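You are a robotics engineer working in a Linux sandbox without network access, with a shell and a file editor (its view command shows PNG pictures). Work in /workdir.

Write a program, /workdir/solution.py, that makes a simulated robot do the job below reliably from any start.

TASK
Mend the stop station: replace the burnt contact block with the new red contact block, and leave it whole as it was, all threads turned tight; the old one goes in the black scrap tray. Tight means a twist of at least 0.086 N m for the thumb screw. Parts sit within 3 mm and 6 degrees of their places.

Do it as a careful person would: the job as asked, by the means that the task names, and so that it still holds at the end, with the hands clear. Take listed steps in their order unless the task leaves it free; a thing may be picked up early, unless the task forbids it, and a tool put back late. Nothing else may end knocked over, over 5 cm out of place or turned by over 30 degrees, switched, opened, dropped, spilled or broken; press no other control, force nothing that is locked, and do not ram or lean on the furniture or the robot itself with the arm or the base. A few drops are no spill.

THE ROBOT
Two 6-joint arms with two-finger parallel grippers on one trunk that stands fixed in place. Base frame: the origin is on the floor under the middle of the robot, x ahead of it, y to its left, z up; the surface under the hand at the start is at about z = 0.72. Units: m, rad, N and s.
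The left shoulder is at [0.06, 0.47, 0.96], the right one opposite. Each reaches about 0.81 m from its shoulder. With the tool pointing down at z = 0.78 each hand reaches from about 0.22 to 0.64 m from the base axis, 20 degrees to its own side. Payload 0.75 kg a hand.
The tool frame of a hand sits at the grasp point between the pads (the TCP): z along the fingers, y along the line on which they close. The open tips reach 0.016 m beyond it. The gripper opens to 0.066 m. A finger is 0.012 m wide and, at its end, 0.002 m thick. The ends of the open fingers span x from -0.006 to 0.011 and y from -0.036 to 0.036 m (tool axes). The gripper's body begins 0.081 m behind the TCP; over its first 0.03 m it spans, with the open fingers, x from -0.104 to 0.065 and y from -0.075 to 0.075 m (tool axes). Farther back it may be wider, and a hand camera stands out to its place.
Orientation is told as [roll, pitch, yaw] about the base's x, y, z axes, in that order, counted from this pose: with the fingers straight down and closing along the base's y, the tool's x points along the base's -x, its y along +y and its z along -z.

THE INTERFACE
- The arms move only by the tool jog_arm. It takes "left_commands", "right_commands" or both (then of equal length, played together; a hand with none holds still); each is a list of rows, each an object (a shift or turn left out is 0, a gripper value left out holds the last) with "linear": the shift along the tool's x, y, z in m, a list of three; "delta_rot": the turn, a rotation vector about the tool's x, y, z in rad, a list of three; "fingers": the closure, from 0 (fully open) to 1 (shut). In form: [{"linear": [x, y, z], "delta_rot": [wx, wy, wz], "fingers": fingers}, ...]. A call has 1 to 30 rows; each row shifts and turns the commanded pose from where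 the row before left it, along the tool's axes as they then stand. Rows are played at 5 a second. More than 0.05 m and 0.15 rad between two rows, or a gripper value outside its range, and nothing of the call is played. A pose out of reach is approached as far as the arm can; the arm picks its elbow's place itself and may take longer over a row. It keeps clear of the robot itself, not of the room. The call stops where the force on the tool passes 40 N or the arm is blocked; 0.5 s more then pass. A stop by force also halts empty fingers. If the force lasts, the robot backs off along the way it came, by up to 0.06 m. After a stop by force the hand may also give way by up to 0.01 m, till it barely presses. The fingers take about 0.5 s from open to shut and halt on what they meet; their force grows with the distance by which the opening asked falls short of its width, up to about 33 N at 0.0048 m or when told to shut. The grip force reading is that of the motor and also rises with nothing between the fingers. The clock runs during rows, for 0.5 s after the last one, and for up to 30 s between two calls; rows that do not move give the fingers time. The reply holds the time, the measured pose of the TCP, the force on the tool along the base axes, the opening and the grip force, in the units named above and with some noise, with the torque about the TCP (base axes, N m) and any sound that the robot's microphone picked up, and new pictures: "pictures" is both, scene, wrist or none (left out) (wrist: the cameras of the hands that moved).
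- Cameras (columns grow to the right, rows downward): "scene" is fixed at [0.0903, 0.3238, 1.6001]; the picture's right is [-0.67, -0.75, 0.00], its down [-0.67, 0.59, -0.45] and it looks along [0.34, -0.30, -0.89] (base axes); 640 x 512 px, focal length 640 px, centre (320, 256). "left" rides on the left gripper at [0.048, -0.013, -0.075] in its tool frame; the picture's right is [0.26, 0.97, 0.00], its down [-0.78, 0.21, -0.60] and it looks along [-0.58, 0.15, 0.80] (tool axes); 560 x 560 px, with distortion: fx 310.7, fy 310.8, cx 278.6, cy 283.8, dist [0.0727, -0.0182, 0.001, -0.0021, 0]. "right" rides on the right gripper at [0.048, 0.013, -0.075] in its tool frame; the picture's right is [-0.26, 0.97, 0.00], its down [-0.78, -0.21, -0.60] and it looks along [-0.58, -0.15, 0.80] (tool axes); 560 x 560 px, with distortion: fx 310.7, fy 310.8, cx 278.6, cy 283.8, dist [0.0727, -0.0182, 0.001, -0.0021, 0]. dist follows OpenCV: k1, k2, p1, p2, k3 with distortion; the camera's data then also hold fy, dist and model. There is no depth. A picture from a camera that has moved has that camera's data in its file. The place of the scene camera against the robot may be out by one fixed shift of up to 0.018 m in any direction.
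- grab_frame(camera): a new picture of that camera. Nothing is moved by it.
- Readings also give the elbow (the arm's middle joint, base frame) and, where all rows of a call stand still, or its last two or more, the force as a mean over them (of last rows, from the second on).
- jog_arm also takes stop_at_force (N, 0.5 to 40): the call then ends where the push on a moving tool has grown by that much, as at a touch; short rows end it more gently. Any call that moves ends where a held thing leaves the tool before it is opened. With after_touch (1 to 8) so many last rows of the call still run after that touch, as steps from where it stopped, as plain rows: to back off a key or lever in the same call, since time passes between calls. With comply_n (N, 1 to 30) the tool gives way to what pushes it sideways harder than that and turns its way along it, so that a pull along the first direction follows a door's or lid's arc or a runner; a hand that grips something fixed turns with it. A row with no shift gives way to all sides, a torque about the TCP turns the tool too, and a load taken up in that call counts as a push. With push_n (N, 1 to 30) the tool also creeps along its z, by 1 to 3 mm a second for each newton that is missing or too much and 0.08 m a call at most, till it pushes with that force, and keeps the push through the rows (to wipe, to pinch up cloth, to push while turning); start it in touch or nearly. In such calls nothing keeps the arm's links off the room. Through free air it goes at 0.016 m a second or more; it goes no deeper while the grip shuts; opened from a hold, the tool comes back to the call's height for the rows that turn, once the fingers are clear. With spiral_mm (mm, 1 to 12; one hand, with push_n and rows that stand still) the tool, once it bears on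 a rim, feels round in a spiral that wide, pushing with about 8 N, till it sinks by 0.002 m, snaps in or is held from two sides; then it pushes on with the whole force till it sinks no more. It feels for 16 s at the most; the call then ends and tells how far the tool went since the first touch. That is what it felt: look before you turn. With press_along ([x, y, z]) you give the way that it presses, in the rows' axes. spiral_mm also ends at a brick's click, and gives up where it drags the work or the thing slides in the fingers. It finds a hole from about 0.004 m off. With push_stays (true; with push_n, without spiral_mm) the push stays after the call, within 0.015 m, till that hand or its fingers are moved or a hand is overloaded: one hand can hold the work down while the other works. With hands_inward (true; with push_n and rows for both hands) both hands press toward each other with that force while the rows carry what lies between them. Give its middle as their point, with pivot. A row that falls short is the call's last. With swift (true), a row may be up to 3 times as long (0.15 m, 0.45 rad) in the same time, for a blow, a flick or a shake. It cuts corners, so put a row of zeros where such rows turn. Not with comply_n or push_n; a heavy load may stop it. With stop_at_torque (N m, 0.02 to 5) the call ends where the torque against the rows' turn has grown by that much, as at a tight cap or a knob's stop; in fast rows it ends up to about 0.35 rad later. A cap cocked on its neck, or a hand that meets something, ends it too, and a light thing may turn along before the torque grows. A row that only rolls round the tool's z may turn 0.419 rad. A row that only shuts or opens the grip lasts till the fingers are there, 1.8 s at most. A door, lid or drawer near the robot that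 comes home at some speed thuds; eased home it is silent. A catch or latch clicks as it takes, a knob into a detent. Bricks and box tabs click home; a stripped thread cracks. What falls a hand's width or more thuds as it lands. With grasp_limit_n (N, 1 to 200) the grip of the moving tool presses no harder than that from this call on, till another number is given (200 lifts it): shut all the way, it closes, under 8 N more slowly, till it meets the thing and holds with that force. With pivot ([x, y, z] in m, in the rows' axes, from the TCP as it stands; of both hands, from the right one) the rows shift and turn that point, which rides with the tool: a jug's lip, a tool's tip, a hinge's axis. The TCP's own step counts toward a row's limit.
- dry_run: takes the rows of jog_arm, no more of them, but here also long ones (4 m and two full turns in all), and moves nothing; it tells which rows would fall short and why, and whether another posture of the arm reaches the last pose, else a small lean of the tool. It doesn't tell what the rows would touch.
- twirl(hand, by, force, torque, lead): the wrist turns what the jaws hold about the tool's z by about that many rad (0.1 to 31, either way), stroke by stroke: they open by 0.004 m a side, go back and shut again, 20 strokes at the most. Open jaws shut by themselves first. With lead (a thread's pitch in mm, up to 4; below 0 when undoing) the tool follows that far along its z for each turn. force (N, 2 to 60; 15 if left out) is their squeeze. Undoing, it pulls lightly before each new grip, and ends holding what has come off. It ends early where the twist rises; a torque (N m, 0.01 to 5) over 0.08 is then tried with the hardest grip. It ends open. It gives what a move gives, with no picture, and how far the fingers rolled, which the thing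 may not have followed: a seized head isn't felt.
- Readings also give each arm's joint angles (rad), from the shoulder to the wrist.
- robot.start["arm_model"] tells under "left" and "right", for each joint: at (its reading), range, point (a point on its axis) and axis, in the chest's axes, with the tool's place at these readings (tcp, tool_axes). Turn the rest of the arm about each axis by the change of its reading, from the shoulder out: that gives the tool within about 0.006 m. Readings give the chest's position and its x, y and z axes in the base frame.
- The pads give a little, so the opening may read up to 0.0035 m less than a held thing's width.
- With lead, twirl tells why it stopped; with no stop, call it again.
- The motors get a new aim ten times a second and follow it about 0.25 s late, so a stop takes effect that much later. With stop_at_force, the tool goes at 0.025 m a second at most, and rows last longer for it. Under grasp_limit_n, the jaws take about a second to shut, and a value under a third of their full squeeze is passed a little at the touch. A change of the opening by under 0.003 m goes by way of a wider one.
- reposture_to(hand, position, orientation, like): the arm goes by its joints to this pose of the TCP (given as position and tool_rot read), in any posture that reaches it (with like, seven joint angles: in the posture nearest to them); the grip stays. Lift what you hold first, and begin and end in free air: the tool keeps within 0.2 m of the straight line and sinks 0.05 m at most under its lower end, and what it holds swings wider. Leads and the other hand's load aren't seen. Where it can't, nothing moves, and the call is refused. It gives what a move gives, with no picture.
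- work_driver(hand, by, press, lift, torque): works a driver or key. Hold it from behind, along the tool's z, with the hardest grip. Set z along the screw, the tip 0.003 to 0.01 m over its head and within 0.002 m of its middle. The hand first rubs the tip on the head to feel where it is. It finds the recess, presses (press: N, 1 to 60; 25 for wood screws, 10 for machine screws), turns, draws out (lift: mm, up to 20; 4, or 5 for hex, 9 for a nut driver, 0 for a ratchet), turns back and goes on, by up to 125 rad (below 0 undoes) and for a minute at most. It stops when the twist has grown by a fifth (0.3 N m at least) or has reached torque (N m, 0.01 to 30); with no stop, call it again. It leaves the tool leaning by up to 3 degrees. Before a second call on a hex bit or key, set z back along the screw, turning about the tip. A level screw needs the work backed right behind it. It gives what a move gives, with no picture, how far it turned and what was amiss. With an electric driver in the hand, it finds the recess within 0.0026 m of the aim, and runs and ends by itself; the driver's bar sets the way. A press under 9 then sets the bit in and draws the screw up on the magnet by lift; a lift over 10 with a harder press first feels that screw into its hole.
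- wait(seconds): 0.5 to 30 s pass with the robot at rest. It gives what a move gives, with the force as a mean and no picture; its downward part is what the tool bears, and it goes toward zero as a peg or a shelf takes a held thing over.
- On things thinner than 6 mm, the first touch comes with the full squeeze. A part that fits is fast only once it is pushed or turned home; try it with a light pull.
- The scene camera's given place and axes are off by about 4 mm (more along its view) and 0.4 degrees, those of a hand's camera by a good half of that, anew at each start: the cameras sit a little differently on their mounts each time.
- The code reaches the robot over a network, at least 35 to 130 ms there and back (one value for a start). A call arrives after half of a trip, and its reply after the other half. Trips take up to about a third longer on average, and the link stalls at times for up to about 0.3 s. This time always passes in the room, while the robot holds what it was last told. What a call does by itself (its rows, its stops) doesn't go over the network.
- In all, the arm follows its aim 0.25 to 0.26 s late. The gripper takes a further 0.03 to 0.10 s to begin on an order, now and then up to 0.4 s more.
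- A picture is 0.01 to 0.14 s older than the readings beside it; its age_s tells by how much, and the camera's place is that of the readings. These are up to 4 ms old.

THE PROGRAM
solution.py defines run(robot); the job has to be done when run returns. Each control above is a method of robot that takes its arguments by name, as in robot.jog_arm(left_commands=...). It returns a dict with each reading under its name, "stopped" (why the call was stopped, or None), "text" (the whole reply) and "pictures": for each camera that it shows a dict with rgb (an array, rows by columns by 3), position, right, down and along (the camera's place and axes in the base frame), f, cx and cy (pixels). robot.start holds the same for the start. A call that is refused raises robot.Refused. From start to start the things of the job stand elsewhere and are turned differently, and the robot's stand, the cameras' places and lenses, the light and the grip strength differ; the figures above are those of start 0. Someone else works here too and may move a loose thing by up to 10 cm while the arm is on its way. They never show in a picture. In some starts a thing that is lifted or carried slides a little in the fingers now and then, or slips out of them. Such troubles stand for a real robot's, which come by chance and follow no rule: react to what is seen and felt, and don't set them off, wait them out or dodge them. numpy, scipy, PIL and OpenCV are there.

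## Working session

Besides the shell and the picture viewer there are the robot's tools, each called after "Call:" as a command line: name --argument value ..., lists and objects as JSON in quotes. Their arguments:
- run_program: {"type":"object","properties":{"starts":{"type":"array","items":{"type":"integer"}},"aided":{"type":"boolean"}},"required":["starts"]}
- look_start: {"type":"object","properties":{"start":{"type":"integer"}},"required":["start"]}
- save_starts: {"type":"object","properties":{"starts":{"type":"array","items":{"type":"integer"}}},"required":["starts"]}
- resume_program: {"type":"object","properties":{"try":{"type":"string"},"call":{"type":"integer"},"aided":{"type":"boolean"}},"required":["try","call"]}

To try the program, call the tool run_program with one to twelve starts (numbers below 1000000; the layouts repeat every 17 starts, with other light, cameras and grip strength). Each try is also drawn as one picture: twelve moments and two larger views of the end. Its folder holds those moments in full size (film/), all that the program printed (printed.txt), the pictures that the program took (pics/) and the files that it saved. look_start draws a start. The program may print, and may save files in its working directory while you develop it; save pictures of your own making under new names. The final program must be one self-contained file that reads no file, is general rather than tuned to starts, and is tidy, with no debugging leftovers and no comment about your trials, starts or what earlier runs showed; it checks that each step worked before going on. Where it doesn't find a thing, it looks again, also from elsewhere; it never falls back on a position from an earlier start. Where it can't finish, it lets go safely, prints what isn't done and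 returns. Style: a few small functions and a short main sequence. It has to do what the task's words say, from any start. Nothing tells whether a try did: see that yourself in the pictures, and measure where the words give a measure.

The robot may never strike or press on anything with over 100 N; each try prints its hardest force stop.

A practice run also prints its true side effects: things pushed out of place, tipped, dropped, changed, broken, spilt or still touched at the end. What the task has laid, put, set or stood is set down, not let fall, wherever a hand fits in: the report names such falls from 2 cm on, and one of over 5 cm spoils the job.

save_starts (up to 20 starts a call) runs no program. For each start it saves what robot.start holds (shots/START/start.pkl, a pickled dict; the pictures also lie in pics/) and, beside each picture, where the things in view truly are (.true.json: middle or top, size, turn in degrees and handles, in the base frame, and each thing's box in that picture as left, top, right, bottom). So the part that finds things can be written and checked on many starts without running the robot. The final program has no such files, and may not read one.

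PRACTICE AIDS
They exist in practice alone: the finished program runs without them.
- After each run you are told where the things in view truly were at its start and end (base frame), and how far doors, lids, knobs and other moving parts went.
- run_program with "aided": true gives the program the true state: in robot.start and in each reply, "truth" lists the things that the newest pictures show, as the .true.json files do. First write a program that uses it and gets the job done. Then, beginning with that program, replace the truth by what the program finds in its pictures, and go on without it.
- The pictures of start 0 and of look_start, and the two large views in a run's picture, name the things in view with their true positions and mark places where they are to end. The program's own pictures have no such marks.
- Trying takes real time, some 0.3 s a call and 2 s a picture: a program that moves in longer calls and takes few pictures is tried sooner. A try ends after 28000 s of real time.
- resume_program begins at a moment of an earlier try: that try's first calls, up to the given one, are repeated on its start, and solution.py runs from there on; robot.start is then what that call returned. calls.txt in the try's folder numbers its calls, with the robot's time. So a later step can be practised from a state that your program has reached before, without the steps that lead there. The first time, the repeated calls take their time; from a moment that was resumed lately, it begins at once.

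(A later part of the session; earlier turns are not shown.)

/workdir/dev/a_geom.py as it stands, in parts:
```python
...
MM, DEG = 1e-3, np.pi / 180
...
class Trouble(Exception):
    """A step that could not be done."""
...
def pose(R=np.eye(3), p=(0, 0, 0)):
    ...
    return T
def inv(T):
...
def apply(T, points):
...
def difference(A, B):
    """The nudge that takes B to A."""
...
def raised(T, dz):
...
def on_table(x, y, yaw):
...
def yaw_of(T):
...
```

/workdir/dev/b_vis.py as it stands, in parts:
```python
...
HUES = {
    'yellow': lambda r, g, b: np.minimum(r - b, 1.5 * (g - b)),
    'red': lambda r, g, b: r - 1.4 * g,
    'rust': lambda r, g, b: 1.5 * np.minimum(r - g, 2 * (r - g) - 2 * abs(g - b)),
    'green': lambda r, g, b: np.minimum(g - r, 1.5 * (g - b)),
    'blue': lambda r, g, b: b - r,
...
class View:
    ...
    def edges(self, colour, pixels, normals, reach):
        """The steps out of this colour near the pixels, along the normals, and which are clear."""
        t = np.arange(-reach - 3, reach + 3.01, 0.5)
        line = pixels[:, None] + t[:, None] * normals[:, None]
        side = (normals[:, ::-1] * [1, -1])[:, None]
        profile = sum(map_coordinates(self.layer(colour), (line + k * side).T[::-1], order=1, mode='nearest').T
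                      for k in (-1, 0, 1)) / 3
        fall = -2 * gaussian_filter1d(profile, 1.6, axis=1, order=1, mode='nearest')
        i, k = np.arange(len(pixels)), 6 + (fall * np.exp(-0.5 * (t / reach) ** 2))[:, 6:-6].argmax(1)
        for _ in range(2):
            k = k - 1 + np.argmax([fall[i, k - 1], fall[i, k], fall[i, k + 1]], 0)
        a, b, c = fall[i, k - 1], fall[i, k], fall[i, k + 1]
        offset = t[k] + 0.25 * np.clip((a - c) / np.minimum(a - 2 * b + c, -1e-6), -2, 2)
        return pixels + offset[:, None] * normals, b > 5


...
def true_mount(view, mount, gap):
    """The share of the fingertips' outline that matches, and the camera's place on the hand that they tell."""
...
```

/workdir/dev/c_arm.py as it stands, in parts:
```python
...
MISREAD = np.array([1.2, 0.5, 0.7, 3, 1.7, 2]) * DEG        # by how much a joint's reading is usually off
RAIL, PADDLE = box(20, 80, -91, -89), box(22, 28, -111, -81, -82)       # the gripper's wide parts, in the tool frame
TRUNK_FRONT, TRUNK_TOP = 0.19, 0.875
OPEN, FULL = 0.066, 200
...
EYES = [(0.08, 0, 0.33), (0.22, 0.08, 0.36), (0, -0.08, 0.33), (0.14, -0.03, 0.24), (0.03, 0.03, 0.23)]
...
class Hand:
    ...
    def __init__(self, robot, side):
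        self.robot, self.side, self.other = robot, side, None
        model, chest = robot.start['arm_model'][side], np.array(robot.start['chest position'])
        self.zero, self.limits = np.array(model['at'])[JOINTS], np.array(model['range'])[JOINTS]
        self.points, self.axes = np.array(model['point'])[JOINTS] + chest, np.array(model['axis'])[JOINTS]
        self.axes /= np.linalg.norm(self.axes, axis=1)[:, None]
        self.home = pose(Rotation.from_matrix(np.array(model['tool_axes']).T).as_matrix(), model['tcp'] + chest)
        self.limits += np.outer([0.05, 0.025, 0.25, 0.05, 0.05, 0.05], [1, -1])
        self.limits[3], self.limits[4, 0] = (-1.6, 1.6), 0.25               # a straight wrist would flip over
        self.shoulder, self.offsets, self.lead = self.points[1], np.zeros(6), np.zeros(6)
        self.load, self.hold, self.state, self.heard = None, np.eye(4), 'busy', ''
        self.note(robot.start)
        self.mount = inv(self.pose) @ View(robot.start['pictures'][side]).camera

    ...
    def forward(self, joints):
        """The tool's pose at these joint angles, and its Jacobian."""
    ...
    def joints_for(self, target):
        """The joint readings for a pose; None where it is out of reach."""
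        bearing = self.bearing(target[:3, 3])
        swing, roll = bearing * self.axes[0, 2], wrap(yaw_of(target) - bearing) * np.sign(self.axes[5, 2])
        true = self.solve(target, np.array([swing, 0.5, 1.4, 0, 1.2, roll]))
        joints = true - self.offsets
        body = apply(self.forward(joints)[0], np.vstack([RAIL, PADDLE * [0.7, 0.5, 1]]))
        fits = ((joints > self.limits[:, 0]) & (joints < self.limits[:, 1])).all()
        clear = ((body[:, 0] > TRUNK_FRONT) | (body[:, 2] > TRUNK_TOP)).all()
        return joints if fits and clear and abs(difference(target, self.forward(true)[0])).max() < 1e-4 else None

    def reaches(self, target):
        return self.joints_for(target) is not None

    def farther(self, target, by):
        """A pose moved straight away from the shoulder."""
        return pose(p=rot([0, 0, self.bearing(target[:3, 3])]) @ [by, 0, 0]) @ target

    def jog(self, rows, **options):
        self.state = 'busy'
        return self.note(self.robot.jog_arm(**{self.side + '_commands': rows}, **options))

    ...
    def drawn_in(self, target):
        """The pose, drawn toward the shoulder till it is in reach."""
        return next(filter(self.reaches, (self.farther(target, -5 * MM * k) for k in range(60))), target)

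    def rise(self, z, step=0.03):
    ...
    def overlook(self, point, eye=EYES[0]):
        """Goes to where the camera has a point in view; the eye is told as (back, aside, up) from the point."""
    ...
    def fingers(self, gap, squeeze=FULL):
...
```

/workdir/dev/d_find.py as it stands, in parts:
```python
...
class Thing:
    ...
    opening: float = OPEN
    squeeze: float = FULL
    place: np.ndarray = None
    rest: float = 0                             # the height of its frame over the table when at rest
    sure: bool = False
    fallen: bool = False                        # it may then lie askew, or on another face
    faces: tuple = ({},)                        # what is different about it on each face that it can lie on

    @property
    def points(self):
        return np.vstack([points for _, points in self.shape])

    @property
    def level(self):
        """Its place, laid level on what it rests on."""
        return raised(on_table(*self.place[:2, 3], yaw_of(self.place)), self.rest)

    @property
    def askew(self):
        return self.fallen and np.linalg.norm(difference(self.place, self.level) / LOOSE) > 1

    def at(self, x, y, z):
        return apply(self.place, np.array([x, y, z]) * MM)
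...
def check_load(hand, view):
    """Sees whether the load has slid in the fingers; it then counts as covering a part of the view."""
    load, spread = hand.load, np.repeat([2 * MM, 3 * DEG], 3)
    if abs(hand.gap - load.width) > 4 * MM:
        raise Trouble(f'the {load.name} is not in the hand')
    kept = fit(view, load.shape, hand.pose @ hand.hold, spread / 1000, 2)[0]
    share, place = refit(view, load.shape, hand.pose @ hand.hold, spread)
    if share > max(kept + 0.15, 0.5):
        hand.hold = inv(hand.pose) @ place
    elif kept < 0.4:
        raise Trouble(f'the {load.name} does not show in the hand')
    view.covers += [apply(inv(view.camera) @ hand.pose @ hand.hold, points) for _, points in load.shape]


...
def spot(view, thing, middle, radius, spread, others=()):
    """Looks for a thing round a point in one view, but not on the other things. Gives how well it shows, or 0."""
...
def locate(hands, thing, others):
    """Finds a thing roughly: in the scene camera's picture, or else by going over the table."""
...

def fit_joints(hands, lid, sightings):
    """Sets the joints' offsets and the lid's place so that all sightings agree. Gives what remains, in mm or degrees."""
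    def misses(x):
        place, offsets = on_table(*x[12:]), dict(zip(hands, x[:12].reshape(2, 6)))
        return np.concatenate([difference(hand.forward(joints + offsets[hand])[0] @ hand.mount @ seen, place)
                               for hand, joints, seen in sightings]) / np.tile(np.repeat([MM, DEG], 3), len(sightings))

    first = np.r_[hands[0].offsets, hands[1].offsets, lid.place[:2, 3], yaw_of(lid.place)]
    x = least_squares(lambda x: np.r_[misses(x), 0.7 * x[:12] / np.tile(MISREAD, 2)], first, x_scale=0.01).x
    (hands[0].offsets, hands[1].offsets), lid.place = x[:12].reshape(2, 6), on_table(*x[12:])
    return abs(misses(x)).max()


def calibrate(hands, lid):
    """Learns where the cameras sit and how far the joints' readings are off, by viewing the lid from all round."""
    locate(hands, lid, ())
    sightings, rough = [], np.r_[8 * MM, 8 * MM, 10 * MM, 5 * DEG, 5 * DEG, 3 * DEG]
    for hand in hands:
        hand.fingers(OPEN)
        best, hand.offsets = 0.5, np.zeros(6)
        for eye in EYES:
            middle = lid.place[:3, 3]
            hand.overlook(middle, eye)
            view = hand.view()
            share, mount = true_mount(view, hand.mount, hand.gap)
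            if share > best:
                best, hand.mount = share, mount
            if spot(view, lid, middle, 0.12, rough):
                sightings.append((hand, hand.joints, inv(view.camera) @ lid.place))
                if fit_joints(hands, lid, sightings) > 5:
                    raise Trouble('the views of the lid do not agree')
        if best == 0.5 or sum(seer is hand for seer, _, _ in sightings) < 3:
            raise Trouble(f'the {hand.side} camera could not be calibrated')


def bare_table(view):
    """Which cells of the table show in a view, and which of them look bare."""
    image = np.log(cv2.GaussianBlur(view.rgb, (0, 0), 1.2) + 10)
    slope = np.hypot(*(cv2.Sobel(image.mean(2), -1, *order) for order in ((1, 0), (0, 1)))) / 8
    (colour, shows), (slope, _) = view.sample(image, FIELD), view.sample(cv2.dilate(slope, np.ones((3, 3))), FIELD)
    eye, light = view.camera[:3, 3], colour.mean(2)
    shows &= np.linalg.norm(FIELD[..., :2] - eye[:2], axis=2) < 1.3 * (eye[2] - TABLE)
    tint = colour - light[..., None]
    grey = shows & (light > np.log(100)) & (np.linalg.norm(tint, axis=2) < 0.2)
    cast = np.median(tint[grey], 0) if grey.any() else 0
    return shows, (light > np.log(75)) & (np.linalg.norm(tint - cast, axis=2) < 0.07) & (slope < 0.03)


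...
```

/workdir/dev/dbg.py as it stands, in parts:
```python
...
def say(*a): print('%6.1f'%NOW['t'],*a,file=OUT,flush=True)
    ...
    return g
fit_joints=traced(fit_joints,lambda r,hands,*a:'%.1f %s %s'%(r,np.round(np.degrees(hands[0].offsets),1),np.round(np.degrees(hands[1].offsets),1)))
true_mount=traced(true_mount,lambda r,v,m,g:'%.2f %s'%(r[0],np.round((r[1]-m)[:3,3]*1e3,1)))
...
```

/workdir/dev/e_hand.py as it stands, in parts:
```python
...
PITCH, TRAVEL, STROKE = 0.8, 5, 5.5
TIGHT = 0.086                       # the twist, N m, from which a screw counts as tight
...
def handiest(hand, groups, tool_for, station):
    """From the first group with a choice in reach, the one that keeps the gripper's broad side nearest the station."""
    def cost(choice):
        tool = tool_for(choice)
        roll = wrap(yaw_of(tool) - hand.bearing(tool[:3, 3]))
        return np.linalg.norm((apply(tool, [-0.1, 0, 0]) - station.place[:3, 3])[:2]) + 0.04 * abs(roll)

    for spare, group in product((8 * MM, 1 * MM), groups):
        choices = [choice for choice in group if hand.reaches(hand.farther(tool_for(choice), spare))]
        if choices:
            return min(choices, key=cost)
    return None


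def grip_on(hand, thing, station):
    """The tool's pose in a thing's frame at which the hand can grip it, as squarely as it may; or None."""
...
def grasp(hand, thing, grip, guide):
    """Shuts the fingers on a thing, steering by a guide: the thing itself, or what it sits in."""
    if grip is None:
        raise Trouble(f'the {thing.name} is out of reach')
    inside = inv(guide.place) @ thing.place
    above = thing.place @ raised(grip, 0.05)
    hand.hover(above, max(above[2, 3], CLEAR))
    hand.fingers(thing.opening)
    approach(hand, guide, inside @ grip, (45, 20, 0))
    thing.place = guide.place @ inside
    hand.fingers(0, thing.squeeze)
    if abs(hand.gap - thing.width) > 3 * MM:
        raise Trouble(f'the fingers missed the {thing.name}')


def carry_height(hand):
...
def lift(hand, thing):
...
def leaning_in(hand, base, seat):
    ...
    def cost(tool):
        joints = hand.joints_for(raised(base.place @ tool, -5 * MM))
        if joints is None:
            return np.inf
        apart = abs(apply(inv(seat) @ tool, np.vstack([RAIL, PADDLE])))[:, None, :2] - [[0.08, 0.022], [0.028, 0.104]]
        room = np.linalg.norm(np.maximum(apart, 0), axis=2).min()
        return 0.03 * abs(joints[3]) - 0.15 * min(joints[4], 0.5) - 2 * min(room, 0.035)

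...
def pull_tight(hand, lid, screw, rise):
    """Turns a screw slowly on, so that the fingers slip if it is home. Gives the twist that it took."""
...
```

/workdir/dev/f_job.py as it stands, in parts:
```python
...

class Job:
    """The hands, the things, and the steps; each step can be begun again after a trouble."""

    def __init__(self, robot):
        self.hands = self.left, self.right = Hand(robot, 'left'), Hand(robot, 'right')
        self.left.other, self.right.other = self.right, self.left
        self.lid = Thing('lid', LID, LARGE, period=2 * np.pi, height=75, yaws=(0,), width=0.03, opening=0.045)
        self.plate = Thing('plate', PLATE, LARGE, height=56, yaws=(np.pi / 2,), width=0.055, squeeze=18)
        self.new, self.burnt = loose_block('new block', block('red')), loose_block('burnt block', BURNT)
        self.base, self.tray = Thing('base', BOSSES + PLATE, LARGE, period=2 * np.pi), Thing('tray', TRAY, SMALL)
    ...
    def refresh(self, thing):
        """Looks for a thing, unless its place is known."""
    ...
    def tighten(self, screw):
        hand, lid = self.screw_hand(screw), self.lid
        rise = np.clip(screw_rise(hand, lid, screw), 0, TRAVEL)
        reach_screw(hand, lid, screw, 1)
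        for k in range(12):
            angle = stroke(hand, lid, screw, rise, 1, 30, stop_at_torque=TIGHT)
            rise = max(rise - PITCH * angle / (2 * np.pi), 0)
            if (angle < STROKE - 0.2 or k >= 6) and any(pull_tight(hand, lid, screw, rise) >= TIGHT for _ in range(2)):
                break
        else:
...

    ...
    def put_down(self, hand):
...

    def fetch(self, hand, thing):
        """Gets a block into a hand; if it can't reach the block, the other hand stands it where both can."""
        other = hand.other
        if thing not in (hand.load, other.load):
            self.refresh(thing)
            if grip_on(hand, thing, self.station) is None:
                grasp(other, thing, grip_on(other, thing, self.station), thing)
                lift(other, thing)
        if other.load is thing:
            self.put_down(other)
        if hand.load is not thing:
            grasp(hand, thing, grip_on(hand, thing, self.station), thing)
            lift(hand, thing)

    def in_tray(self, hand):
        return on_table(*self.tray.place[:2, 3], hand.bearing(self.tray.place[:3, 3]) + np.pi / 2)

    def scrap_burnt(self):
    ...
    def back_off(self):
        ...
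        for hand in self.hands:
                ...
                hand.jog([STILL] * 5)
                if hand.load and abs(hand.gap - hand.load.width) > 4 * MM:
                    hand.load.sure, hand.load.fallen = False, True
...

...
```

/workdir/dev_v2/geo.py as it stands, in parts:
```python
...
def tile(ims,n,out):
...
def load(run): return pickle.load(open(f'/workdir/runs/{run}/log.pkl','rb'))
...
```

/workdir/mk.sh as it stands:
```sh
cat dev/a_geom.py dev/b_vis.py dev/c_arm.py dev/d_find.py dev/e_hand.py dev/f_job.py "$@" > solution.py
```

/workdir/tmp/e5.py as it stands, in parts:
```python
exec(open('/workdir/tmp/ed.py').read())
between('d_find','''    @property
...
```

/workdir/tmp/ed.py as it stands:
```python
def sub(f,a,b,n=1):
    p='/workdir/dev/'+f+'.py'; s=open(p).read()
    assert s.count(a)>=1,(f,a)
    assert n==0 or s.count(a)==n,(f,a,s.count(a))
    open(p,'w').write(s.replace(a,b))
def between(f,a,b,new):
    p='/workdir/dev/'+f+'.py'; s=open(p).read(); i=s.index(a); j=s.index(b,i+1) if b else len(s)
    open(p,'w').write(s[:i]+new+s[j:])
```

```bash
cd /workdir; export OMP_NUM_THREADS=1; cp -r dev dev_v3; cat > tmp/e1.py <<'E'
exec(open('/workdir/tmp/ed.py').read())
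sub('b_vis',"""        i, k = np.arange(len(pixels)), 6 + (fall * np.exp(-0.5 * (t / reach) ** 2))[:, 6:-6].argmax(1)
        for _ in range(2):
""","""        outermost = 1 / (1 + (profile / 80) ** 2) if colour in HUES else 1          # not the step from light to shade
        i, k = np.arange(len(pixels)), 6 + (fall * outermost * np.exp(-0.5 * (t / reach) ** 2))[:, 6:-6].argmax(1)
        for _ in range(3):
""")
between('d_find','def fit_joints','def bare_table','''def fit_joints(hands, lid, sightings):
    """Sets the joints' offsets and the lid's place by the sightings. Gives the hand of each sighting that agrees."""
    def misses(x):
        place, offsets = on_table(*x[12:]), dict(zip(hands, x[:12].reshape(2, 6)))
        seen = [hand.forward(joints + offsets[hand])[0] @ hand.mount @ local for hand, joints, local in sightings]
        return np.array([difference(T, place) for T in seen]) / np.repeat([MM, DEG], 3)

    first = np.r_[hands[0].offsets, hands[1].offsets, lid.place[:2, 3], yaw_of(lid.place)]
    x = least_squares(lambda x: np.r_[misses(x).ravel(), 0.7 * x[:12] / np.tile(MISREAD, 2)], first,
                      x_scale=0.01, loss='soft_l1', f_scale=1.5).x
    (hands[0].offsets, hands[1].offsets), lid.place = x[:12].reshape(2, 6), on_table(*x[12:])
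    return [hand for (hand, _, _), miss in zip(sightings, misses(x)) if abs(miss).max() < 4]


def calibrate(hands, lid):
    """Learns where the cameras sit and how far the joints' readings are off, by viewing the lid from all round."""
    locate(hands, lid, ())
    sightings, agreeing, rough = [], [], np.r_[8 * MM, 8 * MM, 10 * MM, 5 * DEG, 5 * DEG, 3 * DEG]
    for hand in hands:
        hand.fingers(OPEN)
        best, hand.offsets = 0.5, np.zeros(6)
        for eye in EYES:
            middle = lid.place[:3, 3]
            hand.overlook(middle, eye)
            view = hand.view()
            share, mount = true_mount(view, hand.mount, hand.gap)
            if share > best:
                best, hand.mount = share, mount
            if spot(view, lid, middle, 0.12, rough):
                sightings.append((hand, hand.joints, inv(view.camera) @ lid.place))
                agreeing = fit_joints(hands, lid, sightings)
        if best == 0.5 or agreeing.count(hand) < 3:
            raise Trouble(f'the {hand.side} camera could not be calibrated')


''')
between('c_arm','        body = apply(self.forward(joints)[0]','    def farther','''        fits = ((joints > self.limits[:, 0]) & (joints < self.limits[:, 1])).all()
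        return joints if fits and abs(difference(target, self.forward(true)[0])).max() < 1e-4 else None

    def reaches(self, target):
        """Whether a pose is in reach, with the gripper clear of the trunk."""
        joints = self.joints_for(target)
        if joints is None:
            return False
        body = apply(self.forward(joints)[0], np.vstack([RAIL, PADDLE * [0.7, 0.5, 1]]))
        return ((body[:, 0] > TRUNK_FRONT) | (body[:, 2] > TRUNK_TOP)).all()

''')
sub('c_arm',"""        return next(filter(self.reaches, (self.farther(target, -5 * MM * k) for k in range(60))), target)
""","""        nearer = (self.farther(target, -5 * MM * k) for k in range(60))
        return next((T for T in nearer if self.joints_for(T) is not None), target)
""")
sub('c_arm',"self.load, self.hold, self.state, self.heard = None, np.eye(4), 'busy', ''","self.load, self.hold, self.span, self.state, self.heard = None, np.eye(4), 0, 'busy', ''")
sub('c_arm',"""    def jog(self, rows, **options):
""","""    @property
    def lost(self):
        \"\"\"Whether the fingers have come together since they took up their load.\"\"\"
        return self.load is not None and abs(self.gap - self.span) > 4 * MM

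    def jog(self, rows, **options):
""")
sub('d_find',"    if abs(hand.gap - load.width) > 4 * MM:\n","    if hand.lost:\n")
sub('f_job',"if hand.load and abs(hand.gap - hand.load.width) > 4 * MM:","if hand.lost:")
sub('e_hand',"""        choices = [choice for choice in group if hand.reaches(hand.farther(tool_for(choice), spare))]
""","""        choices = [c for c in group if all(hand.reaches(hand.farther(tool_for(c), by)) for by in (spare, -spare))]
""")
sub('e_hand',"""        joints = hand.joints_for(raised(base.place @ tool, -5 * MM))
        if joints is None:
            return np.inf
""","""        pressed = raised(base.place @ tool, -5 * MM)
        if not hand.reaches(pressed):
            return np.inf
        joints = hand.joints_for(pressed)
""")
sub('e_hand',"""        raise Trouble(f'the fingers missed the {thing.name}')
""","""        raise Trouble(f'the fingers missed the {thing.name}')
    hand.span = hand.gap
""")
sub('e_hand',"""    hand.fingers(thing.opening)
    hand.rise(hand.pose[2, 3] + 0.035, 0.007)""","""    hand.fingers(max(thing.opening, hand.span + 8 * MM))
    hand.rise(hand.pose[2, 3] + 0.035, 0.007)""")
between('f_job','    def fetch','    def in_tray','''    def fetch(self, hand, thing):
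        """Gets a block into a hand; if that has no proper grip on it there, the block is first moved."""
        if thing not in (hand.load, hand.other.load):
            self.refresh(thing)
            for way, taker in product((thing, by_the_ends(thing)), (hand, hand.other)):
                grip = grip_on(taker, way, self.station)
                if grip is not None:
                    break
            grasp(taker, way, grip, thing)
            lift(taker, thing)
        holder = hand if hand.load is thing else hand.other
        if holder is not hand or hand.span > thing.opening:
            self.put_down(holder)
            grasp(hand, thing, grip_on(hand, thing, self.station), thing)
            lift(hand, thing)

''')
sub('f_job','''class Job:
''','''def by_the_ends(thing):
    """A block as it is gripped the long way."""
    length = np.ptp(thing.points[:, 1])
    return replace(thing, yaws=(0, np.pi), width=length - MM, opening=length + 9 * MM)


class Job:
''')
sub('f_job',"""            if (angle < STROKE - 0.2 or k >= 6) and any(pull_tight(hand, lid, screw, rise) >= TIGHT for _ in range(2)):
""","""            if (angle < STROKE - 0.2 or k >= 6) and max(pull_tight(hand, lid, screw, rise) for _ in range(2)) >= TIGHT:
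""")
sub('dbg',"""lambda r,hands,*a:'%.1f %s %s'%(r,""","""lambda r,hands,*a:'%d %s %s'%(len(r),""")
E
python3 tmp/e1.py; grep -n "thing.place = guide.place @ inside" -B8 -A8 dev/e_hand.py
```

```text
59-    """Shuts the fingers on a thing, steering by a guide: the thing itself, or what it sits in."""
60-    if grip is None:
61-        raise Trouble(f'the {thing.name} is out of reach')
62-    inside = inv(guide.place) @ thing.place
63-    above = thing.place @ raised(grip, 0.05)
64-    hand.hover(above, max(above[2, 3], CLEAR))
65-    hand.fingers(thing.opening)
66-    approach(hand, guide, inside @ grip, (45, 20, 0))
67:    thing.place = guide.place @ inside
68-    hand.fingers(0, thing.squeeze)
69-    if abs(hand.gap - thing.width) > 3 * MM:
70-        raise Trouble(f'the fingers missed the {thing.name}')
71-    hand.span = hand.gap
72-
73-
74-def carry_height(hand):
75-    """The height of the tool at which its load clears the things on the table."""
```

```bash
cd /workdir; export OMP_NUM_THREADS=1; cat > tmp/opt.py <<'E'
_grip_on=grip_on; FORCED=[0]
def grip_on(hand,thing,station):
    if thing.name=='new block' and thing.place[0,3]>.29 and not FORCED[0]:
        if thing.yaws[0]!=0: return None
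        g=_grip_on(hand,thing,station); FORCED[0]=g is not None; say('  crosswise',hand.side,g is not None); return g
    return _grip_on(hand,thing,station)
E
sh mk.sh dev/dbg.py tmp/opt.py; python3 -c "import solution"
```

```text
(no output)
```

Call:
run_program --starts '[260,262,257,264,270,268]' --aided true

```text
start 260: the program ran to its end; ended at 1678 s after 963 calls; force stops 0; side effects: none; picture: runs/038_start260/film.png
truly, at the start (base frame, m): stop station base middle [0.329, 0.149, 0.741], turned -91.0 degrees; stop station lid middle [0.329, 0.14, 0.764], turned -91.0 degrees; red contact block middle [0.262, 0.083, 0.735], turned 15.0 degrees; red button head middle [0.33, 0.19, 0.789], turned -91.0 degrees; green button head middle [0.329, 0.14, 0.784], turned -91.0 degrees; blue button head middle [0.328, 0.09, 0.784], turned -91.0 degrees; thumb screw middle [0.305, 0.236, 0.762], turned -91.0 degrees; thumb screw middle [0.357, 0.235, 0.762], turned -91.0 degrees; thumb screw middle [0.301, 0.046, 0.762], turned -91.0 degrees; thumb screw middle [0.353, 0.045, 0.762], turned -91.0 degrees; black scrap tray top [0.453, 0.026, 0.724], turned 56.0 degrees; screw stand middle [0.42, 0.395, 0.744], turned -90.0 degrees; black scrap tray middle [0.453, 0.026, 0.732], turned 56.0 degrees; circuit board middle [0.58, 0.33, 0.729], turned -86.0 degrees; test button middle [0.592, 0.16, 0.772], slid to -0.0 (shut 0.0, open 0.004); battery pack middle [0.62, 0.45, 0.731], turned -80.0 degrees
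truly, at the end (base frame, m): stop station base middle [0.321, 0.161, 0.741], turned -95.0 degrees; stop station lid middle [0.32, 0.152, 0.764], turned -95.0 degrees; red button head middle [0.325, 0.202, 0.789], turned -95.0 degrees; green button head middle [0.32, 0.152, 0.784], turned -95.0 degrees; blue button head middle [0.315, 0.102, 0.784], turned -95.0 degrees; thumb screw middle [0.303, 0.249, 0.762], turned -143.0 degrees; thumb screw middle [0.355, 0.244, 0.762], turned -134.0 degrees; thumb screw middle [0.285, 0.06, 0.762], turned -141.0 degrees; thumb screw middle [0.337, 0.055, 0.762], turned -135.0 degrees; burnt contact block middle [0.452, 0.027, 0.739], turned -138.0 degrees; black scrap tray top [0.454, 0.024, 0.724], turned 56.0 degrees; screw stand middle [0.42, 0.395, 0.744], turned -90.0 degrees; small white cup middle [0.58, 0.55, 0.759], turned -90.0 degrees; battery pack middle [0.62, 0.45, 0.731], turned -80.0 degrees; circuit board middle [0.58, 0.33, 0.729], turned -86.0 degrees
truly, parts that move: test button slides from 0 (shut) to 4 (open) mm: -0 at the start, -0 to -0 on the way, -0 at the end; flash button slides from 0 (shut) to 4 (open) mm: -0 at the start, -0 to -0 on the way, -0 at the end; tester lid clamp turns from 0 (shut) to 90 (open) degrees: 90 at the start, 90 to 90 on the way, 90 at the end; tester lid turns from 0 (shut) to 100 (open) degrees: -0 at the start, -0 to -0 on the way, -0 at the end
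Done.

start 262: the program ran to its end; ended at 1525 s after 871 calls; force stops 0; side effects: none; picture: runs/038_start262/film.png
truly, at the start (base frame, m): stop station base middle [0.32, 0.157, 0.741], turned -87.0 degrees; stop station lid middle [0.321, 0.148, 0.764], turned -87.0 degrees; red contact block middle [0.3, -0.071, 0.735], turned -13.0 degrees; red button head middle [0.318, 0.198, 0.789], turned -87.0 degrees; green button head middle [0.321, 0.148, 0.784], turned -87.0 degrees; blue button head middle [0.324, 0.098, 0.784], turned -87.0 degrees; thumb screw middle [0.289, 0.241, 0.762], turned -87.0 degrees; thumb screw middle [0.341, 0.244, 0.762], turned -87.0 degrees; thumb screw middle [0.301, 0.052, 0.762], turned -87.0 degrees; thumb screw middle [0.352, 0.055, 0.762], turned -87.0 degrees; black scrap tray top [0.454, 0.105, 0.724], turned -31.0 degrees; screw stand middle [0.42, 0.345, 0.744], turned -90.0 degrees; small white cup middle [0.58, 0.5, 0.759], turned -90.0 degrees; black scrap tray middle [0.454, 0.105, 0.732], turned -31.0 degrees; battery pack middle [0.62, 0.4, 0.731], turned -80.0 degrees; circuit board middle [0.58, 0.28, 0.729], turned -86.0 degrees
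truly, at the end (base frame, m): stop station base middle [0.312, 0.168, 0.741], turned -88.0 degrees; stop station lid middle [0.313, 0.159, 0.764], turned -88.0 degrees; red button head middle [0.31, 0.209, 0.789], turned -88.0 degrees; green button head middle [0.313, 0.159, 0.784], turned -88.0 degrees; blue button head middle [0.315, 0.109, 0.784], turned -88.0 degrees; thumb screw middle [0.282, 0.253, 0.762], turned -126.0 degrees; thumb screw middle [0.334, 0.255, 0.762], turned 177.0 degrees; thumb screw middle [0.291, 0.063, 0.762], turned -135.0 degrees; thumb screw middle [0.343, 0.065, 0.762], turned -149.0 degrees; burnt contact block middle [0.455, 0.104, 0.739], turned -131.0 degrees; black scrap tray top [0.455, 0.105, 0.724], turned -31.0 degrees; screw stand middle [0.42, 0.345, 0.744], turned -90.0 degrees; small white cup middle [0.58, 0.5, 0.759], turned -90.0 degrees; battery pack middle [0.62, 0.4, 0.731], turned -80.0 degrees; circuit board middle [0.58, 0.28, 0.729], turned -86.0 degrees
truly, parts that move: flash button slides from 0 (shut) to 4 (open) mm: -0 at the start, -0 to -0 on the way, -0 at the end; test button slides from 0 (shut) to 4 (open) mm: -0 at the start, -0 to -0 on the way, -0 at the end; tester lid clamp turns from 0 (shut) to 90 (open) degrees: 90 at the start, 90 to 90 on the way, 90 at the end
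Done.

start 257: the program ran to its end; ended at 1732 s after 973 calls; force stops 0; side effects: none; picture: runs/038_start257/film.png
truly, at the start (base frame, m): stop station base middle [0.38, 0.043, 0.741], turned -125.0 degrees; stop station lid middle [0.375, 0.035, 0.764], turned -125.0 degrees; red contact block middle [0.322, -0.141, 0.735], turned 130.0 degrees; red button head middle [0.403, 0.077, 0.789], turned -125.0 degrees; green button head middle [0.375, 0.035, 0.784], turned -125.0 degrees; blue button head middle [0.347, -0.006, 0.784], turned -125.0 degrees; thumb screw middle [0.408, 0.128, 0.762], turned -125.0 degrees; thumb screw middle [0.45, 0.099, 0.762], turned -125.0 degrees; thumb screw middle [0.3, -0.028, 0.762], turned -125.0 degrees; thumb screw middle [0.342, -0.058, 0.762], turned -125.0 degrees; black scrap tray top [0.437, -0.164, 0.724], turned 101.0 degrees; screw stand middle [0.42, 0.195, 0.744], turned -90.0 degrees; black scrap tray middle [0.437, -0.164, 0.732], turned 101.0 degrees; circuit board middle [0.58, 0.13, 0.729], turned -86.0 degrees; flash button middle [0.592, -0.09, 0.772], slid to -0.0 (shut 0.0, open 0.004); test button middle [0.592, -0.04, 0.772], slid to -0.0 (shut 0.0, open 0.004)
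truly, at the end (base frame, m): stop station base middle [0.366, 0.048, 0.741], turned -126.0 degrees; stop station lid middle [0.36, 0.041, 0.764], turned -126.0 degrees; red button head middle [0.39, 0.081, 0.789], turned -126.0 degrees; green button head middle [0.36, 0.041, 0.784], turned -126.0 degrees; blue button head middle [0.331, 0.001, 0.784], turned -126.0 degrees; thumb screw middle [0.395, 0.133, 0.762], turned 156.0 degrees; thumb screw middle [0.437, 0.102, 0.762], turned -169.0 degrees; thumb screw middle [0.283, -0.02, 0.762], turned -164.0 degrees; thumb screw middle [0.325, -0.051, 0.762], turned -161.0 degrees; burnt contact block middle [0.439, -0.162, 0.739], turned 128.0 degrees; black scrap tray top [0.437, -0.164, 0.724], turned 101.0 degrees; small white cup middle [0.58, 0.35, 0.759], turned -90.0 degrees; screw stand middle [0.42, 0.195, 0.744], turned -90.0 degrees
truly, parts that move: flash button slides from 0 (shut) to 4 (open) mm: -0 at the start, -0 to -0 on the way, -0 at the end; test button slides from 0 (shut) to 4 (open) mm: -0 at the start, -0 to -0 on the way, -0 at the end; tester lid clamp turns from 0 (shut) to 90 (open) degrees: 90 at the start, 90 to 90 on the way, 90 at the end; tester lid turns from 0 (shut) to 100 (open) degrees: -0 at the start, -0 to -0 on the way, -0 at the end
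Done.

start 264: the program ran to its end; ended at 1833 s after 989 calls; force stops 0; side effects: none; picture: runs/038_start264/film.png
truly, at the start (base frame, m): stop station base middle [0.336, 0.003, 0.741], turned -93.0 degrees; stop station lid middle [0.335, -0.006, 0.764], turned -93.0 degrees; red contact block middle [0.417, -0.086, 0.735], turned -169.0 degrees; red button head middle [0.338, 0.044, 0.789], turned -93.0 degrees; green button head middle [0.335, -0.006, 0.784], turned -93.0 degrees; blue button head middle [0.333, -0.056, 0.784], turned -93.0 degrees; thumb screw middle [0.314, 0.09, 0.762], turned -93.0 degrees; thumb screw middle [0.366, 0.088, 0.762], turned -93.0 degrees; thumb screw middle [0.304, -0.099, 0.762], turned -93.0 degrees; thumb screw middle [0.356, -0.102, 0.762], turned -93.0 degrees; black scrap tray top [0.428, -0.186, 0.724], turned -88.0 degrees; screw stand middle [0.37, 0.195, 0.744], turned -90.0 degrees; black scrap tray middle [0.428, -0.186, 0.732], turned -88.0 degrees; circuit board middle [0.53, 0.13, 0.729], turned -86.0 degrees; tester lid clamp middle [0.621, -0.218, 0.817], turned to 90.0 degrees (shut 0.0, open 90.0); flash button middle [0.542, -0.09, 0.772], slid to -0.0 (shut 0.0, open 0.004)
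truly, at the end (base frame, m): stop station base middle [0.32, 0.014, 0.741], turned -94.0 degrees; stop station lid middle [0.319, 0.005, 0.764], turned -94.0 degrees; red button head middle [0.323, 0.055, 0.789], turned -94.0 degrees; green button head middle [0.319, 0.005, 0.784], turned -94.0 degrees; blue button head middle [0.316, -0.045, 0.784], turned -94.0 degrees; thumb screw middle [0.3, 0.102, 0.762], turned -141.0 degrees; thumb screw middle [0.352, 0.098, 0.762], turned -139.0 degrees; thumb screw middle [0.286, -0.088, 0.762], turned -142.0 degrees; thumb screw middle [0.338, -0.092, 0.762], turned -148.0 degrees; burnt contact block middle [0.428, -0.183, 0.739], turned 127.0 degrees; black scrap tray top [0.428, -0.186, 0.724], turned -88.0 degrees; small white cup middle [0.53, 0.35, 0.759], turned -90.0 degrees; screw stand middle [0.37, 0.195, 0.744], turned -90.0 degrees; black scrap tray middle [0.428, -0.186, 0.732], turned -88.0 degrees; green cup nest middle [0.705, -0.615, 0.857], turned -90.0 degrees; tester lid clamp middle [0.621, -0.218, 0.817], turned to 90.0 degrees (shut 0.0, open 90.0)
truly, parts that move: tester lid clamp turns from 0 (shut) to 90 (open) degrees: 90 at the start, 90 to 90 on the way, 90 at the end; flash button slides from 0 (shut) to 4 (open) mm: -0 at the start, -0 to -0 on the way, -0 at the end; test button slides from 0 (shut) to 4 (open) mm: -0 at the start, -0 to -0 on the way, -0 at the end; tester lid turns from 0 (shut) to 100 (open) degrees: -0 at the start, -0 to -0 on the way, -0 at the end
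Done.

start 270: the program ran to its end; ended at 1792 s after 1083 calls; force stops 0; side effects: none; picture: runs/038_start270/film.png
truly, at the start (base frame, m): stop station base middle [0.39, 0.136, 0.741], turned -108.0 degrees; stop station lid middle [0.387, 0.127, 0.764], turned -108.0 degrees; red contact block middle [0.352, 0.322, 0.735], turned -75.0 degrees; red button head middle [0.402, 0.175, 0.789], turned -108.0 degrees; green button head middle [0.387, 0.127, 0.784], turned -108.0 degrees; blue button head middle [0.372, 0.08, 0.784], turned -108.0 degrees; thumb screw middle [0.392, 0.226, 0.762], turned -108.0 degrees; thumb screw middle [0.441, 0.21, 0.762], turned -108.0 degrees; thumb screw middle [0.333, 0.045, 0.762], turned -108.0 degrees; thumb screw middle [0.382, 0.029, 0.762], turned -108.0 degrees; black scrap tray top [0.53, 0.039, 0.724], turned -112.0 degrees; black scrap tray middle [0.53, 0.039, 0.732], turned -112.0 degrees; screw stand middle [0.47, 0.345, 0.744], turned -90.0 degrees; flash button middle [0.642, 0.06, 0.772], slid to -0.0 (shut 0.0, open 0.004); test button middle [0.642, 0.11, 0.772], slid to -0.0 (shut 0.0, open 0.004); tester lid clamp middle [0.721, -0.068, 0.817], turned to 90.0 degrees (shut 0.0, open 90.0)
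truly, at the end (base frame, m): stop station base middle [0.391, 0.135, 0.741], turned -108.0 degrees; stop station lid middle [0.389, 0.126, 0.764], turned -108.0 degrees; red button head middle [0.404, 0.174, 0.789], turned -108.0 degrees; green button head middle [0.389, 0.126, 0.784], turned -108.0 degrees; blue button head middle [0.373, 0.079, 0.784], turned -108.0 degrees; thumb screw middle [0.394, 0.224, 0.762], turned -154.0 degrees; thumb screw middle [0.443, 0.208, 0.762], turned -164.0 degrees; thumb screw middle [0.334, 0.044, 0.762], turned -152.0 degrees; thumb screw middle [0.384, 0.028, 0.762], turned -152.0 degrees; burnt contact block middle [0.533, 0.039, 0.739], turned -132.0 degrees; black scrap tray top [0.533, 0.037, 0.724], turned -112.0 degrees; screw stand middle [0.47, 0.345, 0.744], turned -90.0 degrees; small white cup middle [0.63, 0.5, 0.759], turned -90.0 degrees
truly, parts that move: flash button slides from 0 (shut) to 4 (open) mm: -0 at the start, -0 to -0 on the way, -0 at the end; test button slides from 0 (shut) to 4 (open) mm: -0 at the start, -0 to -0 on the way, -0 at the end; tester lid clamp turns from 0 (shut) to 90 (open) degrees: 90 at the start, 90 to 90 on the way, 90 at the end
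Trouble: the plate jams on its way in
Trouble: the lid is not in the hand
Trouble: the fingers lost the screw
Done.

start 268: the program ran to its end; ended at 803 s after 403 calls; force stops 9, the hardest at 50 N; side effects: station lid is still touched; picture: runs/038_start268/film.png
truly, at the start (base frame, m): stop station base middle [0.387, 0.124, 0.741], turned -93.0 degrees; stop station lid middle [0.386, 0.115, 0.764], turned -93.0 degrees; red contact block middle [0.47, 0.155, 0.735], turned 115.0 degrees; red button head middle [0.389, 0.165, 0.789], turned -93.0 degrees; green button head middle [0.386, 0.115, 0.784], turned -93.0 degrees; blue button head middle [0.383, 0.065, 0.784], turned -93.0 degrees; thumb screw middle [0.366, 0.211, 0.762], turned -93.0 degrees; thumb screw middle [0.418, 0.208, 0.762], turned -93.0 degrees; thumb screw middle [0.355, 0.022, 0.762], turned -93.0 degrees; thumb screw middle [0.407, 0.019, 0.762], turned -93.0 degrees; black scrap tray top [0.512, -0.026, 0.724], turned -50.0 degrees; screw stand middle [0.47, 0.345, 0.744], turned -90.0 degrees; circuit board middle [0.63, 0.28, 0.729], turned -86.0 degrees; test button middle [0.642, 0.11, 0.772], slid to -0.0 (shut 0.0, open 0.004); black scrap tray middle [0.512, -0.026, 0.732], turned -50.0 degrees; flash button middle [0.642, 0.06, 0.772], slid to -0.0 (shut 0.0, open 0.004)
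truly, at the end (base frame, m): stop station base middle [0.44, 0.653, 0.741], turned -139.0 degrees; stop station lid middle [0.433, 0.647, 0.764], turned -139.0 degrees; red contact block middle [0.47, 0.155, 0.735], turned 115.0 degrees; red button head middle [0.471, 0.68, 0.789], turned -139.0 degrees; green button head middle [0.433, 0.647, 0.784], turned -139.0 degrees; blue button head middle [0.395, 0.615, 0.784], turned -139.0 degrees; thumb screw middle [0.344, 0.605, 0.767], turned -141.0 degrees; thumb screw middle [0.378, 0.566, 0.767], turned -138.0 degrees; black scrap tray top [0.512, -0.026, 0.724], turned -50.0 degrees; small white cup middle [0.63, 0.5, 0.759], turned -90.0 degrees; screw stand middle [0.47, 0.345, 0.744], turned -90.0 degrees; battery pack middle [0.67, 0.4, 0.731], turned -80.0 degrees; battery pack middle [0.8, 0.465, 0.731], turned -95.0 degrees; circuit board middle [0.63, 0.28, 0.729], turned -86.0 degrees
truly, parts that move: test button slides from 0 (shut) to 4 (open) mm: -0 at the start, -0 to -0 on the way, -0 at the end; flash button slides from 0 (shut) to 4 (open) mm: -0 at the start, -0 to -0 on the way, -0 at the end; tester lid clamp turns from 0 (shut) to 90 (open) degrees: 90 at the start, 90 to 90 on the way, 90 at the end
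Trouble: the lid is not in the hand
Trouble: the left hand was stopped in row 4 (left hand): the force on the tool passed its limit at 49 N (the readings are from after the stop); the commanded pose is now the measured one
Trouble: the left hand was stopped in row 6 (left hand): the force on the tool passed its limit at 48 N (the readings are from after the stop); the commanded pose is now the measured one
Trouble: the left hand was stopped in row 4 (left hand): the force on the tool passed its limit at 50 N (the readings are from after the stop); the commanded pose is now the measured one
Trouble: the left hand was stopped in row 6 (left hand): the force on the tool passed its limit at 48 N (the readings are from after the stop); the commanded pose is now the measured one
Trouble: the left hand was stopped in row 4 (left hand): the force on the tool passed its limit at 40 N (the readings are from after the stop); the commanded pose is now the measured one
Trouble: the left hand was stopped in row 5 (left hand): the force on the tool passed its limit at 46 N (the readings are from after the stop); the commanded pose is now the measured one
Trouble: the left hand was stopped in row 6 (left hand): the force on the tool passed its limit at 46 N (the readings are from after the stop); the commanded pose is now the measured one
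Trouble: the left hand was stopped in row 6 (left hand): the force on the tool passed its limit at 40 N (the readings are from after the stop); the commanded pose is now the measured one
Trouble: the left hand was stopped in row 5 (left hand): the force on the tool passed its limit at 42 N (the readings are from after the stop); the commanded pose is now the measured one
Not done: take the lid off; take the plate off; find the burnt block; pull the burnt block; put the burnt block in the tray; fit the new block; put the plate back; put the lid back; tighten a screw; tighten a screw; tighten a screw; tighten a screw; slide the station back
```

```bash
cd /workdir; awk '/STEP 3/{f=1} f' runs/038_start268/log.txt | grep -v "stroke" | sed 's/ at \[.*true/ true/' | cut -c1-170 | awk '/look/{ if ($0 ~ /screw/ && ++n<45) {printf "%s ", $NF; next}} {print}' | head -70
```

```text
 122.5 STEP 3 undo [(-95, -26)] real 145 cpu 28
0  134.2   screw_rise 0.25 view 12
0 -46 -93 -138 177 131 86 40 -3  236.7   screw_rise 5.75 view 21
 236.7 STEP 4 undo [(-95, 26)] real 267 cpu 30
0  243.8   screw_rise 0.0 view 22
0 -45 -91 -136 178 131 86 41 -1  345.9   screw_rise 5.25 view 31
 345.9 STEP 5 undo [(95, 26)] real 397 cpu 32
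0  353.4   screw_rise 0.5 view 32
0 -44 -89 -134 -180 136 91 47 2  472.2   screw_rise 5.0 view 41
 472.2 STEP 6 undo [(95, -26)] real 535 cpu 34
0  484.1   screw_rise 0.75 view 42
0 -44 -89 -134 -179 136 91 46 0  598.1   screw_rise 5.5 view 51
 598.1 STEP 7 survey [] real 696 cpu 36
 623.9 STEP 8 lay_aside ['lid'] real 718 cpu 37
2 2 2  647.0   grasp left lid gap 29.3 off [-0.3 -0.5  0.4 -0.  -0.1  0.5] lean 0
 651.8     ! left  stopped in row 2 (left hand): the held thing left the tool; the commanded pose is now the measured one
 651.8 TROUBLE the lid is not in the hand
 651.8   held 60 l lid -1.00 kept gap 0.1 true [0.375, 0.119, 0.764] -95.0 tilt 0 screw 2
 661.5   spot 61 lid 0  true [0.375, 0.119, 0.764] -95.0 tilt 0 screw -8
 661.5   spot 61 lid 1.0 (array([0.38 , 0.115, 0.72 ]), -96) true [0.375, 0.119, 0.764] -95.0 tilt 0 screw -8
2  681.4   look 63 l lid 0.89 [-0.1  0.  -0.3 -0.   0.1  0. ] true [0.375, 0.119, 0.764] -95.0 tilt 0 screw 2
 687.2   look 64 l lid 0.85 [-0.2  0.   0.   0.  -0.  -0. ] true [0.375, 0.119, 0.764] -95.0 tilt 0 screw 2
 688.3   grasp left lid gap 29.2 off [ 0.7  0.4  0.   0.1 -0.2 -0.3] lean 0
 693.0   held 65 l lid 0.79 [-1.4  0.7 -0.  -0.2 -1.   0.2] gap 29.2 true [0.371, 0.123, 0.817] -95.0 tilt 1 screw 1
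 693.0   cheapest lid [0.432 0.456] -141 cost 0.353 of 3377
 701.6     ! left  stopped in row 4 (left hand): the force on the tool passed its limit at 49 N (the readings are from after the 
 701.6 TROUBLE the left hand was stopped in row 4 (left hand): the force on the tool passed its limit at 49 N (the readings are from after the stop); the commanded pose i
 706.0   cheapest lid [0.472 0.508] -51 cost 0.413 of 2373
 712.7     ! left  stopped in row 6 (left hand): the force on the tool passed its limit at 48 N (the readings are from after the 
 712.7 TROUBLE the left hand was stopped in row 6 (left hand): the force on the tool passed its limit at 48 N (the readings are from after the stop); the commanded pose i
 717.0   cheapest lid [0.36  0.364] -96 cost 0.426 of 1403
 723.5     ! left  stopped in row 4 (left hand): the force on the tool passed its limit at 50 N (the readings are from after the 
 723.5 TROUBLE the left hand was stopped in row 4 (left hand): the force on the tool passed its limit at 50 N (the readings are from after the stop); the commanded pose i
 727.8   cheapest lid [0.536 0.528] -81 cost 0.444 of 1388
 735.2     ! left  stopped in row 6 (left hand): the force on the tool passed its limit at 48 N (the readings are from after the 
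 735.2 TROUBLE the left hand was stopped in row 6 (left hand): the force on the tool passed its limit at 48 N (the readings are from after the stop); the commanded pose i
 735.2 STEP 9 leave [] real 893 cpu 52
 739.5   cheapest lid [0.36  0.388] -96 cost 0.450 of 806
 746.5     ! left  stopped in row 4 (left hand): the force on the tool passed its limit at 40 N (the readings are from after the 
 746.5 TROUBLE the left hand was stopped in row 4 (left hand): the force on the tool passed its limit at 40 N (the readings are from after the stop); the commanded pose i
 753.8   cheapest lid [0.424 0.548] -126 cost 0.479 of 786
 760.2     ! left  stopped in row 5 (left hand): the force on the tool passed its limit at 46 N (the readings are from after the 
 760.2 TROUBLE the left hand was stopped in row 5 (left hand): the force on the tool passed its limit at 46 N (the readings are from after the stop); the commanded pose i
 767.6   cheapest lid [0.456 0.452] -6 cost 0.531 of 396
 775.2     ! left  stopped in row 6 (left hand): the force on the tool passed its limit at 46 N (the readings are from after the 
 775.2 TROUBLE the left hand was stopped in row 6 (left hand): the force on the tool passed its limit at 46 N (the readings are from after the stop); the commanded pose i
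 782.6   cheapest lid [0.432 0.428] -6 cost 0.532 of 381
 787.6     ! left  stopped in row 6 (left hand): the force on the tool passed its limit at 40 N (the readings are from after the 
 787.6 TROUBLE the left hand was stopped in row 6 (left hand): the force on the tool passed its limit at 40 N (the readings are from after the stop); the commanded pose i
 795.2   cheapest lid [0.44  0.644] -141 cost 0.539 of 378
 803.3     ! left  stopped in row 5 (left hand): the force on the tool passed its limit at 42 N (the readings are from after the 
 803.3 TROUBLE the left hand was stopped in row 5 (left hand): the force on the tool passed its limit at 42 N (the readings are from after the stop); the commanded pose i
 803.3 END real 1036 cpu 54
```

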